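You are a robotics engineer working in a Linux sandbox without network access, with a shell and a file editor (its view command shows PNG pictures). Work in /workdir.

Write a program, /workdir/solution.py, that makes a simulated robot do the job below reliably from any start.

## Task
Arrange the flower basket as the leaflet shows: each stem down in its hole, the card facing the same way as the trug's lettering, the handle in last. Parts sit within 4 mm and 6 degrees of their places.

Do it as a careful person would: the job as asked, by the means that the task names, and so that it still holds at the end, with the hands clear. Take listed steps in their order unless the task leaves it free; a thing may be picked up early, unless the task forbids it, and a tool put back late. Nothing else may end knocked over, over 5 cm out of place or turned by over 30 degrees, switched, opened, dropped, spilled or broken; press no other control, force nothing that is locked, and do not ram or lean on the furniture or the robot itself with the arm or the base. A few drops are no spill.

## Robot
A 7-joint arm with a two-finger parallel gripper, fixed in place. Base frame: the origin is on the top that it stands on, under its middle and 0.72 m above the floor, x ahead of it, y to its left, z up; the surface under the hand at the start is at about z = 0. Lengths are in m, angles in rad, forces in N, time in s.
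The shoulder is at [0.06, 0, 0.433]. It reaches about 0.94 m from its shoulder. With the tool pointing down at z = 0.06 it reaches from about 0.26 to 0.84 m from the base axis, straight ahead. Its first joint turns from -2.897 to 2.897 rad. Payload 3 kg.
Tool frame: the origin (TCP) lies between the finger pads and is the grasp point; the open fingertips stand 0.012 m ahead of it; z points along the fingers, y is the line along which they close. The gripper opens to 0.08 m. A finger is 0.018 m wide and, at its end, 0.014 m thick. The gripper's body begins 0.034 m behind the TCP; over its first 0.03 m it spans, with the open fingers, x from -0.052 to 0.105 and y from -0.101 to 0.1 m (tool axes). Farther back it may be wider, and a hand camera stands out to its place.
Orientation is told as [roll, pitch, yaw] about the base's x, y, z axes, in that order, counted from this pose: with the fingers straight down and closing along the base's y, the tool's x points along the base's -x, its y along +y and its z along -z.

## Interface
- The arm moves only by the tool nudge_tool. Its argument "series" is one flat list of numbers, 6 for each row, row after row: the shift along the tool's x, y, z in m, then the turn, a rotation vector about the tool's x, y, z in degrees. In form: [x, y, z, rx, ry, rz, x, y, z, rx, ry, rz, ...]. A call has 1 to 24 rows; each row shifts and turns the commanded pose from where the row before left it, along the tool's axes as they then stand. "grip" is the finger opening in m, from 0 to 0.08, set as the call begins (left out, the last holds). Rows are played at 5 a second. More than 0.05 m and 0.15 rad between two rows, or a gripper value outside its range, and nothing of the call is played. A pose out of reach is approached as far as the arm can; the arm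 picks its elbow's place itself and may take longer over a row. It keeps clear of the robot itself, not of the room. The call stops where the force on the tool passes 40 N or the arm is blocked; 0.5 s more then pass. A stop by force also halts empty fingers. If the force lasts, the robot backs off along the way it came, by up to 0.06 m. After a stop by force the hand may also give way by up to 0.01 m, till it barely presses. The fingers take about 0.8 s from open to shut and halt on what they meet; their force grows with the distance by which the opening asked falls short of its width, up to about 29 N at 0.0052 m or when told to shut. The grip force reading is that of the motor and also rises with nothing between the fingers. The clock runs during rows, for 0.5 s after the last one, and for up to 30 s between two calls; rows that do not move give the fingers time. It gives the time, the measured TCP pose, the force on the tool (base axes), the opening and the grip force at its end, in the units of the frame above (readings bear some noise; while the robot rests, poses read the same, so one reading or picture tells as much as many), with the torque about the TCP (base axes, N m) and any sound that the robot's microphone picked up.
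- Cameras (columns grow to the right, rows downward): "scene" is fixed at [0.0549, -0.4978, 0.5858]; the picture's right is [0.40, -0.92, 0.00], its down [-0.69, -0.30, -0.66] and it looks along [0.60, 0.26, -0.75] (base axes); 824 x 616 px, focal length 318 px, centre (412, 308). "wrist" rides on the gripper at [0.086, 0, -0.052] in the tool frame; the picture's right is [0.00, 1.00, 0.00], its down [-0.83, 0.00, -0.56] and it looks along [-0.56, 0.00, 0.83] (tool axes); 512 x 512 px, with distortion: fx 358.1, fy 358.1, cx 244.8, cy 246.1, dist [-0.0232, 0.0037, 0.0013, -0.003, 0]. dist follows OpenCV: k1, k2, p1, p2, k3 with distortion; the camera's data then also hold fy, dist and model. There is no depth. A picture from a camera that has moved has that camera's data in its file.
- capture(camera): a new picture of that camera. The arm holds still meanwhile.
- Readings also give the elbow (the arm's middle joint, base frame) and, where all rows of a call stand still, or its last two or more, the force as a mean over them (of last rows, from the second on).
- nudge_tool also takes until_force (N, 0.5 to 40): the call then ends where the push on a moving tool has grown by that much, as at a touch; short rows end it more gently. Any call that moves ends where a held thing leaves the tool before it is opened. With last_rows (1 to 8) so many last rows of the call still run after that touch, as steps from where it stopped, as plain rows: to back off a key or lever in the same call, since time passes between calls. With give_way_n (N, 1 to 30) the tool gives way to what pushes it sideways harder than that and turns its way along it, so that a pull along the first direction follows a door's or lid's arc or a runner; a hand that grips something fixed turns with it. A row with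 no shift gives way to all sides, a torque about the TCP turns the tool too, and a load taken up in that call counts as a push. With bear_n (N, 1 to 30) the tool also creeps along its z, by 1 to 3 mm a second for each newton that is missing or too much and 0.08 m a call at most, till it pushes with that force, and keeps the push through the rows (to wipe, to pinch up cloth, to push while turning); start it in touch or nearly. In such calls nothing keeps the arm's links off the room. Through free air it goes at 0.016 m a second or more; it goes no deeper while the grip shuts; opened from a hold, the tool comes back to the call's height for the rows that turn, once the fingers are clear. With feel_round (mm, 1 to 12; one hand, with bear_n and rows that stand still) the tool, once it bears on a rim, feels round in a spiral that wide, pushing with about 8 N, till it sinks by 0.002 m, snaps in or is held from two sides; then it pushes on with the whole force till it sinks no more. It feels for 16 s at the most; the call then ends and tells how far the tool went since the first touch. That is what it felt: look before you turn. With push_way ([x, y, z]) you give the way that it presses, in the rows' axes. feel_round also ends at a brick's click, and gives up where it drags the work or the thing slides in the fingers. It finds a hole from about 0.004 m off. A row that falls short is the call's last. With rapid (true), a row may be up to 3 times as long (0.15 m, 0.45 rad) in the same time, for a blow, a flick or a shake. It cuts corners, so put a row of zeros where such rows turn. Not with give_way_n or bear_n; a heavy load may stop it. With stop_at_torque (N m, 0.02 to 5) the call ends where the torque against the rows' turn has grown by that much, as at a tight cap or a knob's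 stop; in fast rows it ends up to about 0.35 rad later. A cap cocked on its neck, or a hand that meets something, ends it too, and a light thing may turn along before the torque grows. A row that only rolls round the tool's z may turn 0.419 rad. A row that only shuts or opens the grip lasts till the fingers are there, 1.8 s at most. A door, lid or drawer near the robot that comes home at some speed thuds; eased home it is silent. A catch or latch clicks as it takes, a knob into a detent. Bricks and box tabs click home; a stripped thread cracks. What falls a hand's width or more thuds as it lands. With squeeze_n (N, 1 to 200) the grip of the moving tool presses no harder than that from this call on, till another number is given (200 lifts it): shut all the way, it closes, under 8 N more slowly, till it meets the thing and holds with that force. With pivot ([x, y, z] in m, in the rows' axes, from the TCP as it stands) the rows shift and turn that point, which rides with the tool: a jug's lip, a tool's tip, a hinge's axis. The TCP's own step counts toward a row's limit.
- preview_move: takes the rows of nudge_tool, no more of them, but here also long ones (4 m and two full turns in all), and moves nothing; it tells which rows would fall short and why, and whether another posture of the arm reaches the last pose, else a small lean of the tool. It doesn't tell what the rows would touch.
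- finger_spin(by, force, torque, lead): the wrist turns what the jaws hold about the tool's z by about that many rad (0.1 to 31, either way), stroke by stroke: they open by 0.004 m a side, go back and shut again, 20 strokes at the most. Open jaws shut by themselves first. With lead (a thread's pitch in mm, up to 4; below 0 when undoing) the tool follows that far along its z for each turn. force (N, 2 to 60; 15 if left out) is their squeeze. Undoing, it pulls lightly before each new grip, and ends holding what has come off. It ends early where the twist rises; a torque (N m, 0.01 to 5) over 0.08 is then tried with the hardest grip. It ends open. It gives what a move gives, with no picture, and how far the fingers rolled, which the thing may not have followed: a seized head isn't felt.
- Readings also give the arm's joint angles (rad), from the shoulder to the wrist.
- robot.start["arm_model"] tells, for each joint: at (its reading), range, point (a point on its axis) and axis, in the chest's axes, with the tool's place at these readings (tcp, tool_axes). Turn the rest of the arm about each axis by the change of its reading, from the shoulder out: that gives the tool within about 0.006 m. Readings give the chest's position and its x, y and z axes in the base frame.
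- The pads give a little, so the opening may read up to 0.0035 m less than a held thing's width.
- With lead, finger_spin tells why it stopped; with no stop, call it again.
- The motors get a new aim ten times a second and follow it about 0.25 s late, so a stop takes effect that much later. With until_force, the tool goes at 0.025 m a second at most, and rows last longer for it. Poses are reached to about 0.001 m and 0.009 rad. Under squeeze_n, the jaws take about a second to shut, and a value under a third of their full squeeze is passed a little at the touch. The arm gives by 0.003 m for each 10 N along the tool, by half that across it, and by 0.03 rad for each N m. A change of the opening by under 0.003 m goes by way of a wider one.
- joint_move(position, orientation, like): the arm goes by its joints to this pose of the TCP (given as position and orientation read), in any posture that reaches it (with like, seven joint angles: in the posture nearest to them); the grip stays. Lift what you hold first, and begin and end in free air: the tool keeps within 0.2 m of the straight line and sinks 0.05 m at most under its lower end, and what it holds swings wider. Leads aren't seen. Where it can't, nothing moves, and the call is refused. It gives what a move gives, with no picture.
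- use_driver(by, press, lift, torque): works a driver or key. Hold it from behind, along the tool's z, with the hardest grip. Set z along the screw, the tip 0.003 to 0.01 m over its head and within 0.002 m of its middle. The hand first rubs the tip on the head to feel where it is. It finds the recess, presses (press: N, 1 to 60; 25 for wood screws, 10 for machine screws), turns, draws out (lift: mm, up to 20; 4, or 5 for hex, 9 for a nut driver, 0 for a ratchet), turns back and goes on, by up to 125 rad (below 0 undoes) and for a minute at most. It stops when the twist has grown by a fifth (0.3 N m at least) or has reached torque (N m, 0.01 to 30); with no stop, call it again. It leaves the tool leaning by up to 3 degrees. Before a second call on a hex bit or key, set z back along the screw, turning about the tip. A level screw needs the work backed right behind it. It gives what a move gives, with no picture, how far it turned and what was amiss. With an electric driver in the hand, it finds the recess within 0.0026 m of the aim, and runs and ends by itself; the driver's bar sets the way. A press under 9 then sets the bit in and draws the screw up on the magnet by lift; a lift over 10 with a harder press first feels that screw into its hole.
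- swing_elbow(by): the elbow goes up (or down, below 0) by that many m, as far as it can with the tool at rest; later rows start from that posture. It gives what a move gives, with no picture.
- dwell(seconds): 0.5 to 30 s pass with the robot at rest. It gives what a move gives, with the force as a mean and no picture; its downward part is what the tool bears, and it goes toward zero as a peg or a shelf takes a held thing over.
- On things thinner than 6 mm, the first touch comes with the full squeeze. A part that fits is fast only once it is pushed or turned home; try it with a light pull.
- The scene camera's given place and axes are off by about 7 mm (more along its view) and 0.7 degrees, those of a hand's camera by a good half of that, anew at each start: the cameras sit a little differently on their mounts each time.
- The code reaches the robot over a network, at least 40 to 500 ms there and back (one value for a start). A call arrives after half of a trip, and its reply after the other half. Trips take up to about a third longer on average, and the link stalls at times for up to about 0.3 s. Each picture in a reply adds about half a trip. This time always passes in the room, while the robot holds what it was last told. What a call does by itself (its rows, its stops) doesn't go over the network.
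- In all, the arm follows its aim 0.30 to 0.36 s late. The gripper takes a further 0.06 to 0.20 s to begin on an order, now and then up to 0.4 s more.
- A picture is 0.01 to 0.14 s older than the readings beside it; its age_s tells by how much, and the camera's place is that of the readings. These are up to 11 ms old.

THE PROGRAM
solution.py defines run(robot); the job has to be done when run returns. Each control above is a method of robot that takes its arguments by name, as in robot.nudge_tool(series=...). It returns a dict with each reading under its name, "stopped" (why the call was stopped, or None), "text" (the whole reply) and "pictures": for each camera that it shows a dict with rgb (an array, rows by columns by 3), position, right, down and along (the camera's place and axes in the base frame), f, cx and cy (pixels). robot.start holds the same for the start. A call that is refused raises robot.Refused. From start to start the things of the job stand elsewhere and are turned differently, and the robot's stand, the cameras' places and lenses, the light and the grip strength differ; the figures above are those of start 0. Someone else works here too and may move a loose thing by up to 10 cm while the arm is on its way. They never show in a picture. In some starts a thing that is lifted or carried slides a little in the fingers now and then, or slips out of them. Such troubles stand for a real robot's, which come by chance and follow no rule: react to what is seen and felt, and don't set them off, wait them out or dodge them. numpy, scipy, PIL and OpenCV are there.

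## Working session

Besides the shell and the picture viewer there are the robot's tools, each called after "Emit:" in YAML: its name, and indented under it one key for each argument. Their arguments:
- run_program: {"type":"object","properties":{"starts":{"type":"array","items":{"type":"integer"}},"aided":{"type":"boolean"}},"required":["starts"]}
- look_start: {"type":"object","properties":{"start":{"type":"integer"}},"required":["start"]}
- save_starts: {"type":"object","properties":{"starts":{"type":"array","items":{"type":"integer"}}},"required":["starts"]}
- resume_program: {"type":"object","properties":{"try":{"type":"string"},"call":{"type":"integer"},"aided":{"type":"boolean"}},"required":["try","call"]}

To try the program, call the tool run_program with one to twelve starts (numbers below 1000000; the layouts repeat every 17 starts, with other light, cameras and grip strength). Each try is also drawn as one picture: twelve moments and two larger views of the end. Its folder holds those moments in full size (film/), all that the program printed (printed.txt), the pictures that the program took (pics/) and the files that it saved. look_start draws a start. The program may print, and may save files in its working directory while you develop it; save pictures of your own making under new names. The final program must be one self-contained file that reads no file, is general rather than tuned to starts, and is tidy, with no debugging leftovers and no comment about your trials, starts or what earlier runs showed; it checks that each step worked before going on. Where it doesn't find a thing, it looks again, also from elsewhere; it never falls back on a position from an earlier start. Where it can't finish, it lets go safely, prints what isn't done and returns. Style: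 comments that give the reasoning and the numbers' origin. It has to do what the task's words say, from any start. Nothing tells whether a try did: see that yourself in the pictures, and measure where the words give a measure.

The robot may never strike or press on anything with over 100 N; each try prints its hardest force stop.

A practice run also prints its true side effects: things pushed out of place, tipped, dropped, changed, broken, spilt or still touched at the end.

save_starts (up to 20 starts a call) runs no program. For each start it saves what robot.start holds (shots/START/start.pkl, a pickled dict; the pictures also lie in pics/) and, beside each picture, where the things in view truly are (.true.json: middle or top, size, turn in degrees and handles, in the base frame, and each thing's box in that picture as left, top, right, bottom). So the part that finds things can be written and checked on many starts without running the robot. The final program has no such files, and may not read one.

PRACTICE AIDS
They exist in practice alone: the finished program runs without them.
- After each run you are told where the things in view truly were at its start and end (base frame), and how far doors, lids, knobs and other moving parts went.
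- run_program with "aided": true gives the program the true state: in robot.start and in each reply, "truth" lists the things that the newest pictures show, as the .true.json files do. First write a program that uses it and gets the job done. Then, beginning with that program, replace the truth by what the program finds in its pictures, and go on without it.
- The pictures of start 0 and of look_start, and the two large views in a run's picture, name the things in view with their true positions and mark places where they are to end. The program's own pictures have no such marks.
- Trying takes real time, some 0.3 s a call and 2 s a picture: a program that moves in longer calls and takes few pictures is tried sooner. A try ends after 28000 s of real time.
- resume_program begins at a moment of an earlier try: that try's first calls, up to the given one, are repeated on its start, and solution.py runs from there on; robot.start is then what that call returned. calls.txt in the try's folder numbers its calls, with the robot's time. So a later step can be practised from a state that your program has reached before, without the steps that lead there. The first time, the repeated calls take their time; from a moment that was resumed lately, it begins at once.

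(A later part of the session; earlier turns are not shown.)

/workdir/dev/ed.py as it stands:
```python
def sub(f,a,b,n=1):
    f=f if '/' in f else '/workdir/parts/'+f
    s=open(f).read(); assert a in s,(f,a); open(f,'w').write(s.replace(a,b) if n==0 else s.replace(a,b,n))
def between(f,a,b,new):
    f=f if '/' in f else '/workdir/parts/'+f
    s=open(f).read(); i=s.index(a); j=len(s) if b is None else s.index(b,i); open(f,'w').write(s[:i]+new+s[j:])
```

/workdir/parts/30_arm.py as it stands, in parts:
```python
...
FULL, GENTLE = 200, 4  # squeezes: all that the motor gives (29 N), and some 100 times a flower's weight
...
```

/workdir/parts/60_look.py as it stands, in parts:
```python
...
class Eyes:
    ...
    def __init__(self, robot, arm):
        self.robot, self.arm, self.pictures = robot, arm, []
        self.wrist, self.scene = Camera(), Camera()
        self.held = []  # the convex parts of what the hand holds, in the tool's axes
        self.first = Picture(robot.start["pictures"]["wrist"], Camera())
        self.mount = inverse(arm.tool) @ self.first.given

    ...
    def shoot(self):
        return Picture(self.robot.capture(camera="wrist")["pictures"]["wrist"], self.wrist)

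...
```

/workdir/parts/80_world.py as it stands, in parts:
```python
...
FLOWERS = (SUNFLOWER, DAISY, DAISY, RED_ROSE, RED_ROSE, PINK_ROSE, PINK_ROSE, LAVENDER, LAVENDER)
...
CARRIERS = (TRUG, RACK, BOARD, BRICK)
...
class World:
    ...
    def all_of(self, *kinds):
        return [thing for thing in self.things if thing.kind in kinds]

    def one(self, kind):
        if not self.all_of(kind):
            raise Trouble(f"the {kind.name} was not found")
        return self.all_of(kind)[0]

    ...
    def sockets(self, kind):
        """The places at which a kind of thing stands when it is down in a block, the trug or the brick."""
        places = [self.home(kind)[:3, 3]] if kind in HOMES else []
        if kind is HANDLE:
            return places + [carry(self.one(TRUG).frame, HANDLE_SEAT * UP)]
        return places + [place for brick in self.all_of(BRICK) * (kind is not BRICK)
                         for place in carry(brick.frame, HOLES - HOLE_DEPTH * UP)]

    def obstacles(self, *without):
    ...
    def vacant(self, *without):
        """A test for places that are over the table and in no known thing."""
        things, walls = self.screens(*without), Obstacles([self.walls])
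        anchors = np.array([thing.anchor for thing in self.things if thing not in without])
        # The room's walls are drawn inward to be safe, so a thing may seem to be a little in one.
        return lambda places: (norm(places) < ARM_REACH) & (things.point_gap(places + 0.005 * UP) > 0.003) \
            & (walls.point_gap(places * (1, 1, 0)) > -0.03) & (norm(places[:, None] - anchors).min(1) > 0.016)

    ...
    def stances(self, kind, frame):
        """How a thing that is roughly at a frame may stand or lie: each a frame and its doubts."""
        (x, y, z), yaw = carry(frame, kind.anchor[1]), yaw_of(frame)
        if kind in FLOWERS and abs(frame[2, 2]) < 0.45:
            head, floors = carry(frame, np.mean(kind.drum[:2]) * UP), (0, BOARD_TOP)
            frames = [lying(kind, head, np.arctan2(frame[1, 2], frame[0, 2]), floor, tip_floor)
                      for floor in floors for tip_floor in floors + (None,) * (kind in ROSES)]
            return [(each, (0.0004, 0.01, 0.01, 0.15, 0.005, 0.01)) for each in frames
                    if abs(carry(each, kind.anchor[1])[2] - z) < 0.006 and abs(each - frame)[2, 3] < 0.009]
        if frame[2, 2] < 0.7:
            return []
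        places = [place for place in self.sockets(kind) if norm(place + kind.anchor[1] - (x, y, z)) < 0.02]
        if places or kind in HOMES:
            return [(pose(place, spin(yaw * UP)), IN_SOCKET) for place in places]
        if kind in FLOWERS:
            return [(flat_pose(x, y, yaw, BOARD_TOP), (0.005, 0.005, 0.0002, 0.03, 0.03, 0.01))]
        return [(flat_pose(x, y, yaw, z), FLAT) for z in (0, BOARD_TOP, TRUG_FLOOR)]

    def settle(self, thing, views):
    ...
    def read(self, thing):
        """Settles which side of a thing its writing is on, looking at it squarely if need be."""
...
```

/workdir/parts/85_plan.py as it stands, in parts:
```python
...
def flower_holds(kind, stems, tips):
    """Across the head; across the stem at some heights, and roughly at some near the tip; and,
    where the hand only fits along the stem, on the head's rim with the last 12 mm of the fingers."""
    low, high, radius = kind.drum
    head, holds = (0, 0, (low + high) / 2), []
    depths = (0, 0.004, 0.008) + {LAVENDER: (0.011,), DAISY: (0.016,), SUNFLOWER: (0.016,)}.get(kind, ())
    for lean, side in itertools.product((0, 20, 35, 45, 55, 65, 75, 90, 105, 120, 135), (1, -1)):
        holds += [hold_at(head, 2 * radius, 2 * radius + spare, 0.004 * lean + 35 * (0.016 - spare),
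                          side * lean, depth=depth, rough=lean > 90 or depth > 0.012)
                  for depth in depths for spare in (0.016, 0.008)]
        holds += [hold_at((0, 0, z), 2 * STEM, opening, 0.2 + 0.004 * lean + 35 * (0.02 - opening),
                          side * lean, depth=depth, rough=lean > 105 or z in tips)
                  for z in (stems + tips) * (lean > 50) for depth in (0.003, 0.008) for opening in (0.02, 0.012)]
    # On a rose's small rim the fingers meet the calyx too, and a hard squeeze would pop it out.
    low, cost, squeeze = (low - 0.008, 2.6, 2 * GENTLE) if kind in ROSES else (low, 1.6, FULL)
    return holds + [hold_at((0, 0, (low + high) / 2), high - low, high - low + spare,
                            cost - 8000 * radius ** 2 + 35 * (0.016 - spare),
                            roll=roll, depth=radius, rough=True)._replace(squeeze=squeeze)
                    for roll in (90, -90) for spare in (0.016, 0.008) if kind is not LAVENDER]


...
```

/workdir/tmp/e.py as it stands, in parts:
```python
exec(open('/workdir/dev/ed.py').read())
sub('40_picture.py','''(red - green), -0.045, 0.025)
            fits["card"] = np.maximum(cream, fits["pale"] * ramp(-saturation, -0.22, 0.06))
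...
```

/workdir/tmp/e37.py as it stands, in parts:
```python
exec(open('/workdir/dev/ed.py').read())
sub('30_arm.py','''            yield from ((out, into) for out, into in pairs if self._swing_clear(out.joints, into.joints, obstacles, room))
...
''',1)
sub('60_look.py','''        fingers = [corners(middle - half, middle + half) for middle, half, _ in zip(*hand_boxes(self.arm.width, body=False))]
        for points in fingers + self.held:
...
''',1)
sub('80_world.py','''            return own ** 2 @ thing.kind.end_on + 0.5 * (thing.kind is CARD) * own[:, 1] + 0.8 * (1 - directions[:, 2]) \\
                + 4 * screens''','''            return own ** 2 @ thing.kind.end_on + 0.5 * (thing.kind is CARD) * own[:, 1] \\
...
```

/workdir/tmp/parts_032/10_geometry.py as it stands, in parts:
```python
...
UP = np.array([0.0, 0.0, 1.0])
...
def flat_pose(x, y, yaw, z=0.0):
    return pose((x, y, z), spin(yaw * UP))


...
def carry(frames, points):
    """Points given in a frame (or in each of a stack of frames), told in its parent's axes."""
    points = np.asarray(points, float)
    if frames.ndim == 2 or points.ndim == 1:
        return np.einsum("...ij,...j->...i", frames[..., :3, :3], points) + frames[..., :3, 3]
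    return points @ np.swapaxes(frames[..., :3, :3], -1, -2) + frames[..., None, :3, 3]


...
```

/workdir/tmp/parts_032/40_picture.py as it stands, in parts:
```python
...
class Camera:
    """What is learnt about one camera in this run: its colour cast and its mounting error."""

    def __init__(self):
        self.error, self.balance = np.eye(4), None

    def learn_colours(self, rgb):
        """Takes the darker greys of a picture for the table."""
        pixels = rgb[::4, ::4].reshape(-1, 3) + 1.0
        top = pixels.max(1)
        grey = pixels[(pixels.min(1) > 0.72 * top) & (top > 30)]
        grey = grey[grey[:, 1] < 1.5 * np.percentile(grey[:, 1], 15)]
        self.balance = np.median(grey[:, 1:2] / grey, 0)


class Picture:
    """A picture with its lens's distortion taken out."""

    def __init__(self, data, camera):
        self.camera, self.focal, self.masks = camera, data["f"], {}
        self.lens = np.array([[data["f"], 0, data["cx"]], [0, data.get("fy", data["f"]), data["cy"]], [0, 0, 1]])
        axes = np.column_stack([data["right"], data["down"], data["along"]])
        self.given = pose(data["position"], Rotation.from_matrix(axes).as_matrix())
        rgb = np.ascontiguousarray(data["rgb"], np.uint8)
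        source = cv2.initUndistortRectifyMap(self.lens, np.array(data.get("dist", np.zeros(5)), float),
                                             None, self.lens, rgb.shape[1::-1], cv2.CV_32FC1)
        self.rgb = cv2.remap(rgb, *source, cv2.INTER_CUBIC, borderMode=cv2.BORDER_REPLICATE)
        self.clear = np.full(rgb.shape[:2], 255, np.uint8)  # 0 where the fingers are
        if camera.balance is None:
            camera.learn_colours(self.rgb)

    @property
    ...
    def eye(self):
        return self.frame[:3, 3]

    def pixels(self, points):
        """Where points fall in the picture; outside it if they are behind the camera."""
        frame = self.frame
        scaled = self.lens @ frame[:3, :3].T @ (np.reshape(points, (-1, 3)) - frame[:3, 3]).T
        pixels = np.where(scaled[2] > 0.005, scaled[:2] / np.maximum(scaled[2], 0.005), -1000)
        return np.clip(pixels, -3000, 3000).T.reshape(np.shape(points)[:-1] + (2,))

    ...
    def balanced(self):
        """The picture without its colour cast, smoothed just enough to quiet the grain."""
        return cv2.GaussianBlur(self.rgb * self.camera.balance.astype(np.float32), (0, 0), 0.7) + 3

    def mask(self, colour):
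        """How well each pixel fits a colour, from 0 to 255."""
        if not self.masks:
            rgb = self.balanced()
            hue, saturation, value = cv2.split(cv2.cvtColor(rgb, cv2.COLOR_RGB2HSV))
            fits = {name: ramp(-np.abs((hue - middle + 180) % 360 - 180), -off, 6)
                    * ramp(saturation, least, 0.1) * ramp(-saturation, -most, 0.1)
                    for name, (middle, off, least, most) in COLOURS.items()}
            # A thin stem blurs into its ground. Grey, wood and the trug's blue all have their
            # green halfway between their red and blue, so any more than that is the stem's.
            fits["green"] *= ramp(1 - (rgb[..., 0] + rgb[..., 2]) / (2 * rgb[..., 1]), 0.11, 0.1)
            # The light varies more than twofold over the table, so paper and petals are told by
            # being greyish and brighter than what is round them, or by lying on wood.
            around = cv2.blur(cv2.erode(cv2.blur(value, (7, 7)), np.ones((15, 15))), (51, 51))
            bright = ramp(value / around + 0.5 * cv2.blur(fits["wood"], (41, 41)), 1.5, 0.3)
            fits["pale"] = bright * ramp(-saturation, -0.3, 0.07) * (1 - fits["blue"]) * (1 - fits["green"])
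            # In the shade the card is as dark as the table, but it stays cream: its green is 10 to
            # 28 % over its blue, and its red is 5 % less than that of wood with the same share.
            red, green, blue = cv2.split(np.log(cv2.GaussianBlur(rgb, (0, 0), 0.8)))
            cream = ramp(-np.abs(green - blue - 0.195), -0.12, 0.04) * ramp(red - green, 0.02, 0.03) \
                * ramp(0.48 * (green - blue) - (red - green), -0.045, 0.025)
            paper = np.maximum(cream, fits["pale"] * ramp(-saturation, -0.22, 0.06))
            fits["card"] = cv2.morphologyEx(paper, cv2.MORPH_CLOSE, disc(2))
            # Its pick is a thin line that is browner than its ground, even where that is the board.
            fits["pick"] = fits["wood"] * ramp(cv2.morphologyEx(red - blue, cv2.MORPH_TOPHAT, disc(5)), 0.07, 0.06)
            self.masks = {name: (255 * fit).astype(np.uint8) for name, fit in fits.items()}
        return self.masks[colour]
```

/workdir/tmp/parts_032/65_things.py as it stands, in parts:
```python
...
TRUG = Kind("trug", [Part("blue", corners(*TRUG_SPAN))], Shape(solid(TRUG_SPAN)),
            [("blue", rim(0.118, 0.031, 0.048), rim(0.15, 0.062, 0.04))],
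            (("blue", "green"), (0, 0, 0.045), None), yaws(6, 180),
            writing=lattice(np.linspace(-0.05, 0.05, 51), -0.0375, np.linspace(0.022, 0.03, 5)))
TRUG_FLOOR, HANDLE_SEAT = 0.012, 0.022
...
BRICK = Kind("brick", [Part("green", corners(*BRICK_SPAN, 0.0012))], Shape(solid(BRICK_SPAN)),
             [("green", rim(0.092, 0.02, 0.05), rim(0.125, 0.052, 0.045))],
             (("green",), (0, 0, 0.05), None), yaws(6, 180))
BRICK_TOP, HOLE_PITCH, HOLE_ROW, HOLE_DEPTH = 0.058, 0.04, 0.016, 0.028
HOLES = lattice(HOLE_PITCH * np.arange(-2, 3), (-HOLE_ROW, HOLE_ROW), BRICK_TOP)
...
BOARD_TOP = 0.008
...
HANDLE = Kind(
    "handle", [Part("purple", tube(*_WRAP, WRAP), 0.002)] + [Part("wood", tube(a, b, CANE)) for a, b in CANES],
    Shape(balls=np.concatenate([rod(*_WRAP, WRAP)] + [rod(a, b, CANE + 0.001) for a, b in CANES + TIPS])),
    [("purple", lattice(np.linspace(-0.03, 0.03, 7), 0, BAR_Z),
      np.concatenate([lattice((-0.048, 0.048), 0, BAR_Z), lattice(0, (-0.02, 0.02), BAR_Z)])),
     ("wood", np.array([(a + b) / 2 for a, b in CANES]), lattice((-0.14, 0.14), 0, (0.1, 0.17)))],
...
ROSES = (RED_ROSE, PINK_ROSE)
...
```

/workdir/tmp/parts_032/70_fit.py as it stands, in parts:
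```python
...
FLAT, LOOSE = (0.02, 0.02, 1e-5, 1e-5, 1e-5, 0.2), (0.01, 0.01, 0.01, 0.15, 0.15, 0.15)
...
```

```bash
cd /workdir; cat > tmp/e38.py <<'EOF'
exec(open('/workdir/dev/ed.py').read())
between('40_picture.py','''    def __init__(self):
        self.error, self.balance''','class Picture:','''    def __init__(self):
        self.error, self.balance, self.samples = np.eye(4), np.ones(3), []

    def learn_colours(self, rgb):
        """Takes the darker greys of the first dozen pictures for the table: one alone may not show
        it. What is grey is told loosely at first, and again once the cast is roughly known."""
        if len(self.samples) < 12:
            self.samples.append(rgb[::4, ::4].reshape(-1, 3) + 1.0)
            pixels, self.balance = np.concatenate(self.samples), np.ones(3)
            for evenness in (0.6, 0.8):
                least, _, most = np.sort(pixels * self.balance).T
                grey = pixels[(least > evenness * most) & (most > 30)]
                grey = grey[grey[:, 1] < 1.5 * np.percentile(grey[:, 1], 15)]
                self.balance = np.median(grey[:, 1:2] / grey, 0)


''')
sub('40_picture.py','''        self.camera, self.focal, self.masks = camera, data["f"], {}
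''','''        self.camera, self.focal = camera, data["f"]
        self.masks, self.masks_balance = {}, None  # they hold for the balance that they were made with
''',1)
sub('40_picture.py','''        if camera.balance is None:
            camera.learn_colours(self.rgb)
''','''        camera.learn_colours(self.rgb)
''',1)
sub('40_picture.py','''        if not self.masks:
            rgb = self.balanced()
''','''        if self.masks_balance is not self.camera.balance:
            rgb, self.masks_balance = self.balanced(), self.camera.balance
''',1)
sub('60_look.py','["wrist"], Camera())','["wrist"], self.wrist)',1)
sub('80_world.py','''        if kind is HANDLE:
            return places + [carry(self.one(TRUG).frame, HANDLE_SEAT * UP)]
        return places + [place for brick in self.all_of(BRICK) * (kind is not BRICK)
                         for place in carry(brick.frame, HOLES - HOLE_DEPTH * UP)]
''','''        if kind in (HANDLE, BRICK):
            return places + [carry(self.one(TRUG).frame, (HANDLE_SEAT if kind is HANDLE else TRUG_FLOOR) * UP)]
        return places + [place for brick in self.all_of(BRICK) for place in carry(brick.frame, HOLES - HOLE_DEPTH * UP)]
''',1)
sub('80_world.py','''if thing not in without])
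        # The room's''','''if thing not in without and thing.kind is not TRUG])
        # The room's''',1)
sub('80_world.py','''        places = [place for place in self.sockets(kind) if''','''        if kind is BRICK:
            return [(flat_pose(x, y, yaw, z), FLAT) for z in (0, BOARD_TOP, TRUG_FLOOR)]
        places = [place for place in self.sockets(kind) if''',1)
sub('80_world.py','''        if kind in FLOWERS:
            return [(flat_pose(x, y, yaw, BOARD_TOP), (0.005, 0.005, 0.0002, 0.03, 0.03, 0.01))]
        return [(flat_pose(x, y, yaw, z), FLAT) for z in (0, BOARD_TOP, TRUG_FLOOR)]
''','''        return [(flat_pose(x, y, yaw, BOARD_TOP), (0.005, 0.005, 0.0002, 0.03, 0.03, 0.01))]
''',1)
EOF
python3 tmp/e38.py; sed -n '/^def picks/,$p' parts/85_plan.py; cat runs/032_start112/printed.txt | head; grep -c . runs/032_start112/calls.txt; grep -v "s nudge_tool$\|capture$\|preview_move$\|joint_move$" runs/032_start112/calls.txt | head; ls runs/032_start112/pics | grep -c wrist.png
```

```text
def picks(arm, thing, pairs, obstacles, extra=lambda hold: 0):
    """Yields holds with the Move that picks a thing up in them; extra gives each a further cost."""
    holds, tools = [hold for hold, _ in pairs], np.reshape([tool for _, tool in pairs], (-1, 4, 4))
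    comes, costs = approaches(thing, tools, np.array([hold.opening for hold in holds]), obstacles)
    costs += 1.5 * np.abs(tools[:, 2, 1]) * (not thing.upright)  # best with both fingers equally low
    for index in np.flatnonzero(np.isfinite(costs)):
        costs[index] += holds[index].cost + extra(holds[index])
    touching = min(obstacles.load_gap(thing.frame[None], thing.balls(thing.frame))[0], 0)

    def stops_of(index):
        """What stands in a hole leaves straight up, by 5 mm more than the hole is deep; anything
        else may also leave as the hand came. It may not run into more than it touches now."""
        tool, hold = tools[index], holds[index]
        load = Thing(thing.kind, inverse(hold.tool)).balls(np.eye(4))
        in_hole = thing.upright and thing.kind is not BRICK
        for leave in [0.033 * UP] if in_hole else [0.04 * UP, BACK_OFF * comes[index]]:
            way = shifted(tool, np.linspace(0, 1, 5)[:, None] * leave)
            if leave[2] > 0.01 and obstacles.hand_gap(way, hand_boxes(hold.width)).min() > 0 \
                    and obstacles.load_gap(way, load).min() > touching - 0.003:
                return ([shifted(tool, BACK_OFF * comes[index]), tool, way[-1]],
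                        arm.holding(hold.opening, NO_BALLS), arm.holding(hold.width, load))
        return None, None, None

    for index, move in moves(arm, tools, costs, stops_of, obstacles, 480):
        yield holds[index], move


def setting(goals, grasp, width, obstacles):
    """The tool's poses that bring a thing held at grasp to each of some goals, and their costs."""
    tools = goals @ grasp
    costs, own = np.full(len(tools), np.inf), workable(tools)
    if width < 0.005:  # a head that drops on fingers that held its stem is dragged along by them
        own &= (goals[:, 2, 2] < 0.7) | (goals[:, 2, 3] < goals[:, 2, 3].min(initial=1) + 0.001)
    ways = [backed(tools[own], by) for by in (0, 0.015, 0.04)] + [shifted(tools[own], up * UP) for up in (0.02, HOVER)]
    costs[own] = tightness(narrowest(ways, min(width + RELEASE, OPEN), obstacles))
    return tools, costs


def best_setting(arm, kind, goals, costs, grasp, width, obstacles):
    """The Move that sets a thing held at grasp at the best of some goals, or None."""
    tools, tight = setting(goals, grasp, width, obstacles)
    arms = arm.holding(width, Thing(kind, np.eye(4)).balls(grasp)), arm.holding(width + RELEASE, NO_BALLS)

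    def stops_of(index):
        return [shifted(tools[index], HOVER * UP), tools[index], backed(tools[index], 0.04)], *arms

    return next((move for _, move in moves(arm, tools, costs + tight, stops_of, obstacles, 120)), None)


def best_transfer(arm, thing, pairs, goals, costs, obstacles, extra):
    """The cost, the hold and the pick that serve best to bring a thing to one of some goals, or
    None. Of the first three holds that work at both ends it takes the cheapest."""
    rough, settings, found = {}, {}, []

    def at_goal(hold):
        key = hold.tool.tobytes()
        if key not in rough:
            rough[key] = (costs + setting(goals, hold.tool, hold.width, obstacles)[1]).min()
        return rough[key] + extra(hold)

    for hold, pick in itertools.islice(picks(arm, thing, pairs, obstacles, at_goal), 40):
        key = hold.tool.tobytes()
        if key not in settings:
            settings[key] = best_setting(arm, thing.kind, goals, costs, hold.tool, hold.width, obstacles)
            if settings[key]:
                found.append((pick.cost - rough[key] + settings[key].cost, hold, pick))
        if len(found) > 2 or found and pick.cost > found[0][0] + 0.3:
            break
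    return min(found, key=lambda each: each[0], default=None)
Trying again: the card is not in its place.
Trying again: no card was found.
Trying again: no card was found.
Trying again: the fingers did not get the daisy.
Trying again: no daisy was found.
Trying again: no daisy was found.
Giving up: no daisy can be found.
Not done: daisy in hole 4 of the back row; sunflower in hole 3 of the back row; lavender in hole 1 of the back row; lavender in hole 5 of the back row; handle in the trug
1080
219
```

View /workdir/runs/032_start112/film.png

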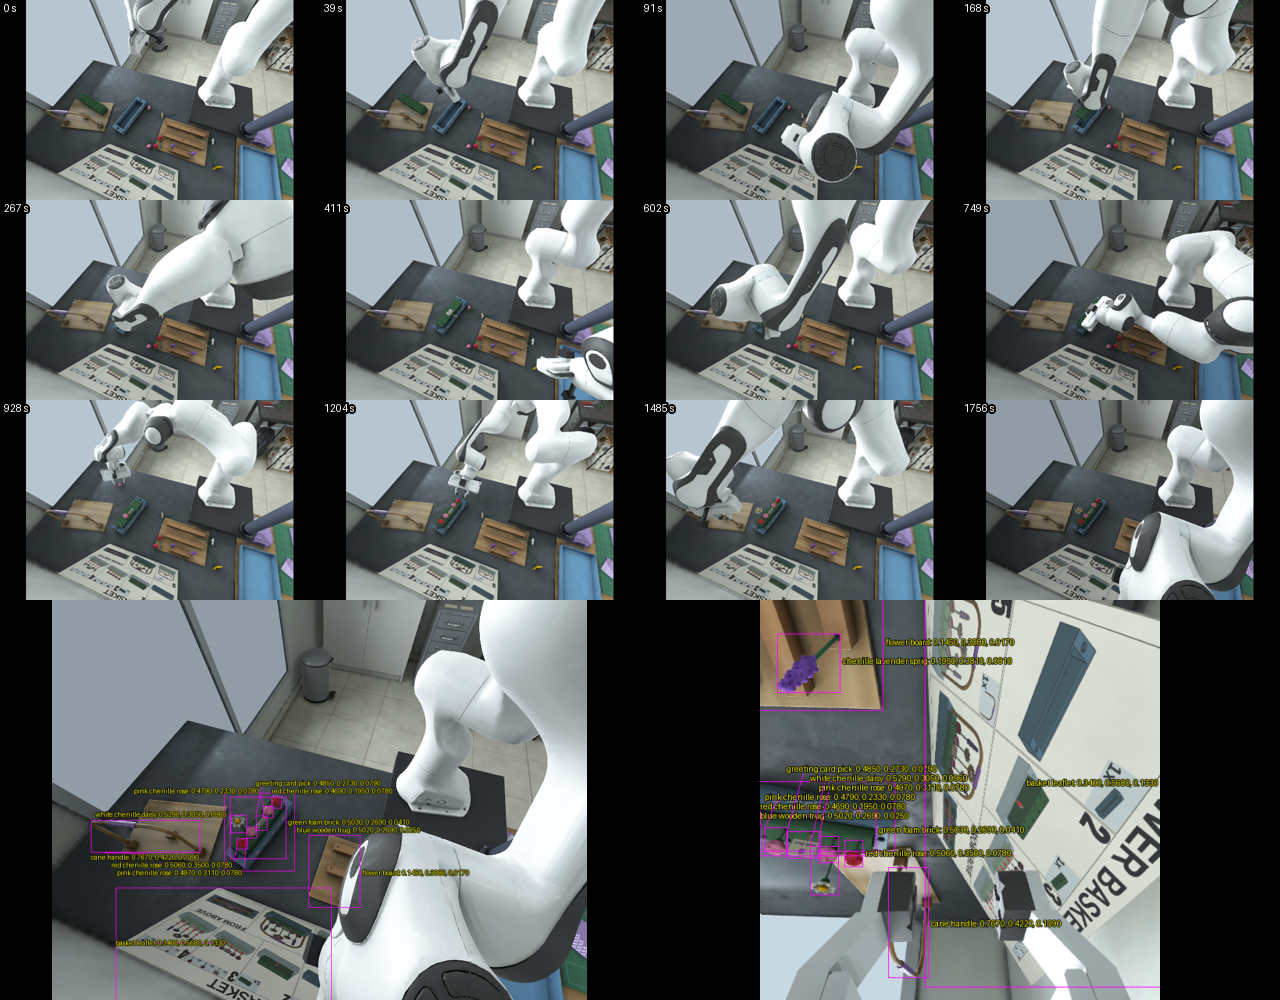

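```bash
cd /workdir; cat runs/032_start112/pics/$(ls runs/032_start112/pics | grep wrist.json | head -5 | tail -1); cat > dev/strip.py <<'EOF'
import sys,glob,os,cv2,json,numpy as np
run,a,b=sys.argv[1],int(sys.argv[2]),int(sys.argv[3]); S=int(sys.argv[4]) if len(sys.argv)>4 else 190
F=sorted(glob.glob(f'/workdir/runs/{run}/pics/*_wrist.png'),key=lambda f:int(os.path.basename(f).split('_')[0]))
ims=[]
for i,f in list(enumerate(F))[a:b]:
    im=cv2.resize(cv2.imread(f),(S,S),interpolation=cv2.INTER_AREA); cv2.putText(im,'%d:%s'%(i,os.path.basename(f).split('_')[0]),(2,12),0,0.45,(0,255,255)); ims.append(im)
n=max(1,1520//S); ims+=[0*ims[0]]*(-len(ims)%n)
cv2.imwrite('/workdir/tmp/a.png',np.vstack([np.hstack(ims[i:i+n]) for i in range(0,len(ims),n)]))
EOF
python3 dev/strip.py 032_start112 135 175
```

```text
{"position": [0.6669, 0.1714, 0.2497], "right": [-0.5499, -0.8336, 0.053], "down": [-0.5909, 0.4331, 0.6806], "along": [-0.5904, 0.3429, -0.7307], "f": 358.1, "cx": 244.8, "cy": 246.1, "fy": 358.1, "dist": [-0.0232, 0.0037, 0.0013, -0.003, 0], "model": "radial", "age_s": 0.015}
```

View /workdir/tmp/a.png

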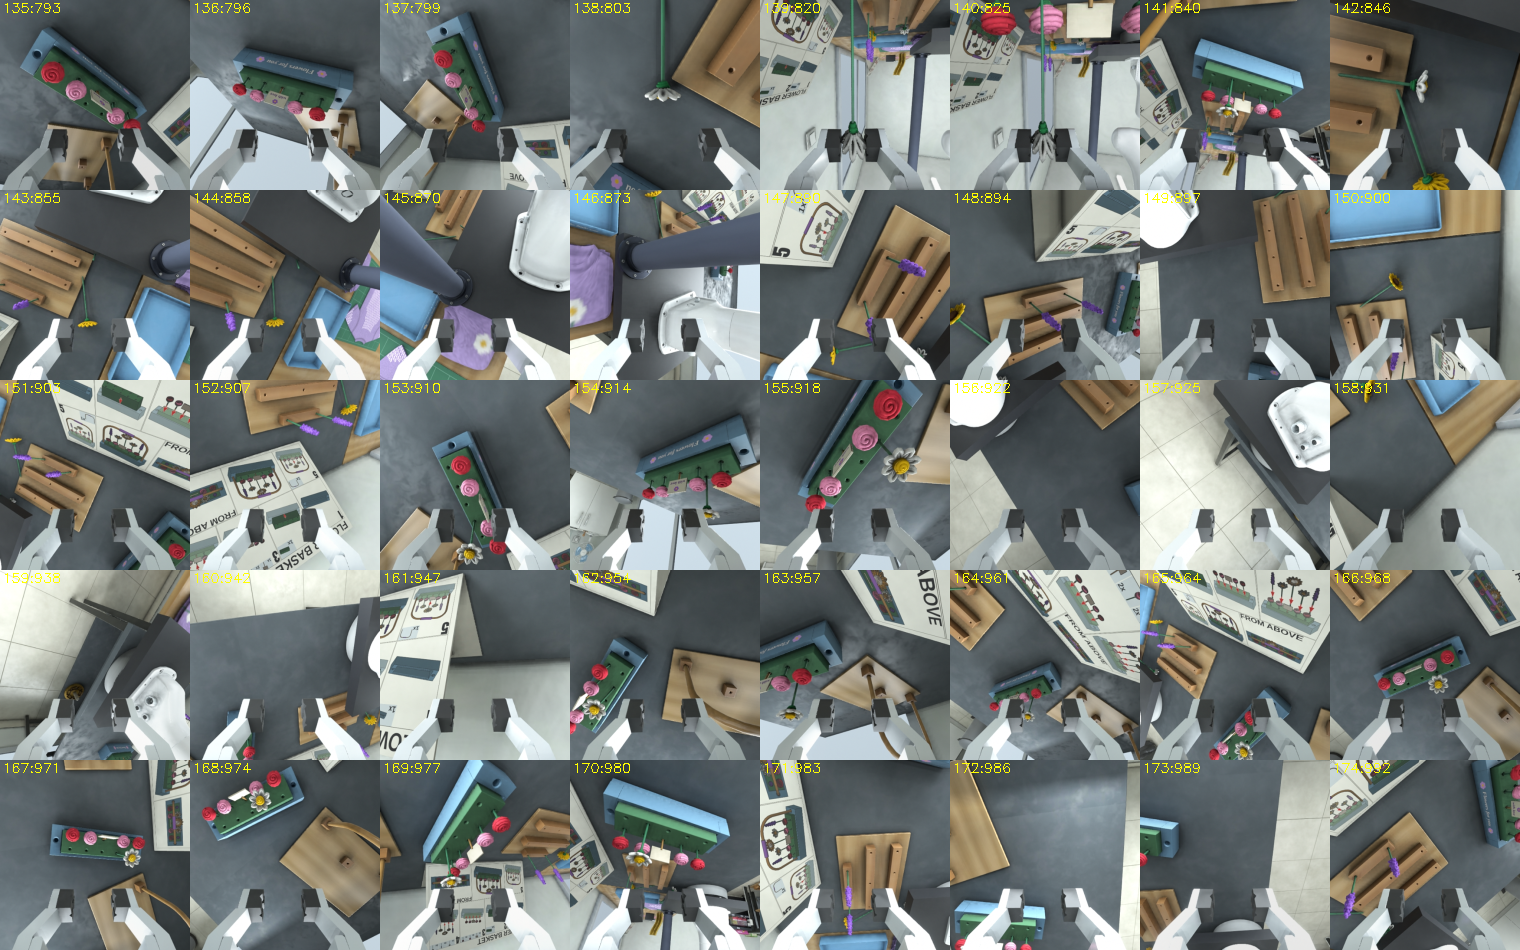

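```bash
cd /workdir; python3 dev/strip.py 032_start112 142 145 500; awk '$2>1130 && $2<1330' runs/032_start112/calls.txt | grep -v preview | tr '\n' ';' | sed 's/ s nudge_tool/n/g; s/ s joint_move/J/g; s/ s capture/C/g'; ls -d runs/0{2,3}*_start{10,27,44,61,78,95} 2>/dev/null; for r in runs/028_start95 runs/025_start78; do grep -h "daisy" $r/log.txt | grep "PLAN\|LAY" | sed -E 's/ z\[[^]]*\]//g; s/  +/ /g' | cut -c1-170; done
```

```text
678 1131.4n;679 1134.1n;680 1135.6n;681 1138.3n;682 1140.2n;684 1143.8n;685 1144.1C;687 1148.5n;688 1148.7C;689 1151.3n;691 1156.4J;692 1156.7C;693 1160.0n;694 1162.1n;695 1163.6n;696 1166.9n;699 1169.8n;700 1171.1n;701 1172.4n;702 1173.7n;703 1175.2n;704 1176.7n;705 1178.2n;706 1179.7n;707 1181.3n;708 1182.8n;709 1183.1C;711 1185.6n;712 1185.9C;713 1188.0n;714 1189.3n;715 1190.6n;716 1191.9n;717 1193.3n;718 1196.6n;719 1200.1n;720 1201.4n;721 1204.1n;722 1206.2n;724 1209.7n;725 1209.9C;727 1213.5n;728 1213.8C;730 1217.2J;731 1217.5C;733 1220.7n;734 1221.0C;736 1224.5n;737 1224.7C;738 1228.5n;740 1231.1n;741 1231.4C;742 1234.7n;743 1236.8n;744 1238.1n;745 1241.4n;746 1243.1n;748 1245.1n;749 1246.4n;750 1247.7n;751 1249.3n;752 1250.7n;753 1252.2n;754 1253.7n;755 1255.2n;756 1256.7n;757 1258.6n;758 1258.9C;760 1261.2n;761 1263.1J;762 1264.8n;763 1265.1C;764 1267.2n;765 1268.5n;766 1269.8n;767 1271.1n;768 1272.4n;769 1275.7n;770 1279.0n;771 1280.7n;772 1282.2n;773 1284.9n;774 1286.6n;776 1289.6n;777 1289.8C;778 1293.3n;780 1296.9J;781 1299.9J;782 1302.4n;783 1302.7C;784 1306.0n;785 1308.1n;786 1309.3n;787 1310.8n;788 1313.1n;789 1315.8n;791 1318.0n;792 1318.2C;794 1320.9n;795 1321.2C;797 1327.5n;798 1329.6n;runs/024_start61
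runs/025_start78
runs/028_start95
[300|617|77] PLAN daisy in hole 2 of the back row 1.52 <daisy [0.267 0.183 0.012] err[ 0.5 -0.3 -0.2] dtilt0> 65/w40/z102/o56
[326|667|78] PLAN daisy in hole 4 of the back row inf None None
[326|667|81] LAY ANEW <daisy [0.026 0.27 0.015] err[ 0.9 0.3 -0.5] dtilt-0> rim/w13/z102/o29R 2.01
[347|720|87] PLAN daisy in hole 4 of the back row 0.289 <daisy [0.622 0.08 0.012] err[ 1.2 -0.7 0.9] dtilt-1> 45/w40/z102/o56
[314|633|63] PLAN daisy in hole 2 of the back row 1.52 <daisy [0.268 0.182 0.012] err[ 1.2 -0.6 -0.1] dtilt0> 65/w40/z102/o56
[340|685|65] PLAN daisy in hole 4 of the back row inf None None
[340|685|66] LAY ANEW <daisy [0.026 0.27 0.015] err[ 0.9 0.4 -0.5] dtilt-0> rim/w13/z102/o29R 2.02
[361|733|70] PLAN daisy in hole 4 of the back row 0.31 <daisy [0.603 0.087 0.012] err[0.7 0.1 0.8] dtilt-1> 45/w40/z102/o56
```

View /workdir/tmp/a.png

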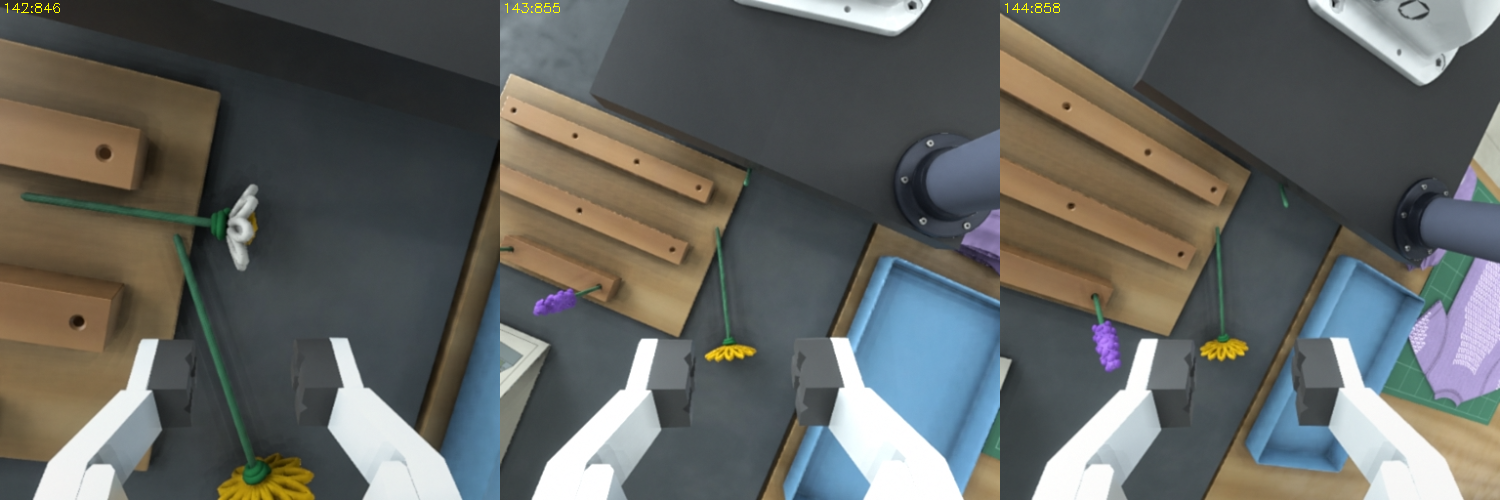

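```bash
cd /workdir; cat > tmp/e39.py <<'EOF'
exec(open('/workdir/dev/ed.py').read())
sub('85_plan.py','''    # On a rose's small rim the fingers meet the calyx too, and a hard squeeze would pop it out.
    low, cost, squeeze = (low - 0.008, 2.6, 2 * GENTLE) if kind in ROSES else (low, 1.6, FULL)
''','''    # A hard squeeze would pop a rim out. On a rose's small one the fingers meet the calyx too.
    low, cost = (low - 0.008, 2.6) if kind in ROSES else (low, 1.6)
''',1)
sub('85_plan.py','._replace(squeeze=squeeze)','._replace(squeeze=2 * GENTLE)',1)
EOF
python3 tmp/e39.py; python3 dev/strip.py 032_start112 22 46
```

```text
(no output)
```

View /workdir/tmp/a.png

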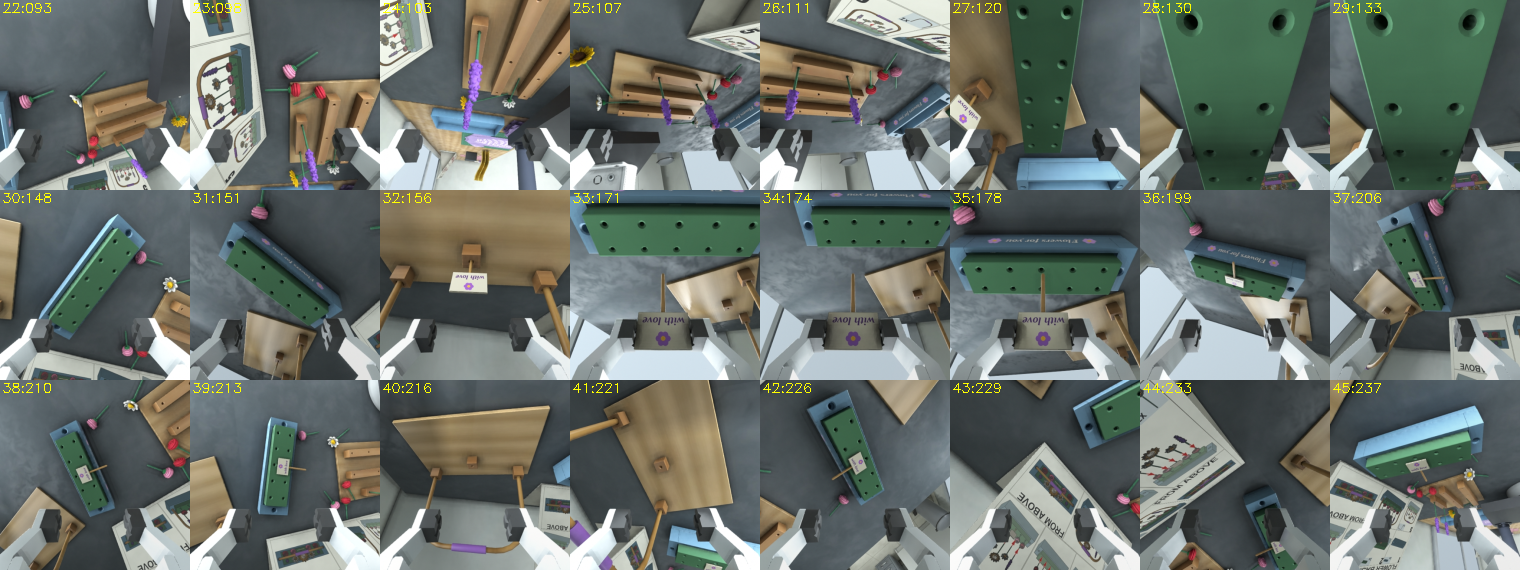

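```bash
cd /workdir; cat > tmp/e40.py <<'EOF'
exec(open('/workdir/dev/ed.py').read())
sub('80_world.py','''        anchors = np.array([thing.anchor for thing in self.things if thing not in without and thing.kind is not TRUG])
''','''        anchors = np.array([each.anchor for each in self.things if each not in without and each.kind not in CARRIERS])
''',1)
EOF
python3 tmp/e40.py; sed -n '/^def approaches/,/^def picks/p' parts/85_plan.py; cat tmp/f4.py | head -30; cat tmp/f6.py | head -40; head -20 dev/t_map.py | cut -c1-250
```

```text
def approaches(thing, tools, openings, obstacles):
    """For each pose the direction that the open hand best comes from, and a cost. That is along
    the fingers if it can be; their gap is a slot, so it may also be aslant."""
    itself, costs, comes = Obstacles([thing.shape()]), np.full(len(tools), np.inf), np.zeros((len(tools), 3))
    own = np.flatnonzero(workable(tools))
    own = own[narrowest([tools[own]], openings[own], obstacles) > 0]
    for direction in -np.concatenate([cone(0), cone(0.5, count=8), cone(1.1, count=2)]):
        slant = 0.5 * np.arccos(-direction[2])
        left = own[costs[own] > slant + 0.3]
        come = tools[left, :3, :3] @ direction
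        ways = [shifted(tools[left], by * come) for by in (BACK_OFF, 0.021, 0, 0.007, 0.04, 0.014, 0.029)]
        cost = tightness(narrowest(ways, openings[left], obstacles)) + slant
        clear = np.flatnonzero(cost < costs[left])
        clear = clear[narrowest([way[clear] for way in ways], openings[left[clear]], itself, -0.001) > -0.001]
        costs[left[clear]], comes[left[clear]] = cost[clear], come[clear]
    return comes, costs


def picks(arm, thing, pairs, obstacles, extra=lambda hold: 0):
exec(open('/workdir/tmp/f1.py').read())
exec(open('/workdir/dev/x_run.py').read().split('def _key')[0])
def why(w,th,tool,op):
    m,h,r=hand_boxes(op); out=[]
    for n,s in [('stand',STAND),('table',slab(0)),('walls',w.walls)]+[(t.kind.name,t.shape()) for t in w.things if t is not th]:
        ob=Obstacles([s]); g=[ob.hand_gap(tool[None],(m[i:i+1],h[i:i+1],r[i:i+1]))[0] for i in range(len(m))]
        if min(g)<0.008: out.append('%s/p%d %.1f'%(n,np.argmin(g),1000*min(g)))
    return out
if 'f4' in sys.argv[0]:
  w=pw(RUNS[6]); job=job_of(w); th=w.one(CARD); arm=w.arm; w.one(BRICK).frame=job.basket.goal(STEPS[0]); ob=w.obstacles(th)
  pairs=job.grips(th,False); tools=np.array([t for _,t in pairs]); op=np.array([h.opening for h,_ in pairs])
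  g=narrowest([tools],op,ob,-1); J,c=arm.reachable(tools,ob); comes,ac=approaches(th,tools,op,ob)
  JJ,good=arm.chain.postures(tools,arm.joints)
  for i in np.argsort(-g)[:45]:
    bg=arm.body_gap(JJ[i][good[i]],ob).max() if good[i].any() else None
    print(nm(pairs[i][0]),tools[i][:3,2].round(2),'gap %.1f'%(1000*g[i]),'cost %.1f'%c[i],'appr %.1f'%ac[i],bg and round(1000*bg),why(w,th,tools[i],op[i]))
exec(open('/workdir/tmp/f4.py').read())
def show(f): return f and (nm(f[-2]),round(f[-1].cost,2),f[-1].stops[1][:3,2].round(2))
for name,w,kind,wo in (('6',pw(RUNS[6]),CARD,()),('101',rworld('030_start101','end.pkl'),RED_ROSE,(LAVENDER,)),('88',rworld('030_start88','end.pkl'),HANDLE,()),('27_2',rworld('027_start2','end.pkl'),BRICK,()),('27_3',rworld('027_start3','end.pkl'),CARD,())):
    job=job_of(w)
    if name=='6': w.one(BRICK).frame=job.basket.goal(STEPS[0])
    th=job.basket.loose(kind)[0]; w.things=[t for t in w.things if t.kind not in wo]
    for w.tight in (False,True):
        t0=time.process_time(); slot=[s for s in job.basket.undone() if s.kind is kind][0]
        f=job.any_pick(th,w.obstacles(th),True); s=None
        if f:
            w.things.remove(th); g,c=job.resting_places(kind); s=best_setting(w.arm,kind,g,c,f[0].tool,f[0].width,w.obstacles()); w.things.append(th)
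        print(name,w.tight,'transfer',show(job.transfer(th,slot)),'any',show(f),'set',s and (round(s.cost,2),(s.stops[1]@inverse(f[0].tool))[:3,3].round(2)),'%.1f'%(time.process_time()-t0))
exec(open('/workdir/dev/lib.py').read())
tmap=topmap
def topmap(w,size=640,c=None,r=0.55):
    im=np.full((size,size,3),40,np.uint8)
    pts=np.concatenate([t.points for t in w.things]+[np.zeros((1,3))]); c=(pts.min(0)+pts.max(0))/2 if c is None else c
    px=lambda P:np.round(np.stack([size/2-(P[...,1]-c[1])*size/2/r,size/2-(P[...,0]-c[0])*size/2/r],-1)).astype(np.int32)
    def bx(f,h,col,fill=False):
        P=cv2.convexHull(px(carry(f,corners(-h,h))))
        cv2.fillConvexPoly(im,P,col) if fill else cv2.polylines(im,[P],True,col,1)
    for f,h in w.walls.boxes: bx(f,h,(70,70,70) if h[2]>0.6 else (50,60,80),True)
    for f,h in STAND.boxes: bx(f,h,(200,200,200))
    for t in w.things:
        col=PAL.get(t.kind.marks[0][0],(255,255,255)); s=t.shape()
        for f,h in s.boxes: bx(f,h,col)
        for b in s.balls: cv2.circle(im,tuple(map(int,px(b[:3]))),max(1,int(b[3]*size/2/r)),col,-1)
    T=w.one(TRUG).frame; cv2.line(im,*[tuple(map(int,p)) for p in px(carry(T,[(-0.05,-0.04,0),(0.05,-0.04,0)]))],(0,255,255),2)
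    return im
def pw(run):
    w=rworld(run); w.things=[Thing(KINDS[n],f) for n,f in pickle.load(open('/workdir/tmp/%s.things'%run,'rb'))]; return w
RUNS={int(r.split('start')[1].split('.')[0]):os.path.basename(r)[:-7] for r in glob.glob('/workdir/tmp/*.things')}
```

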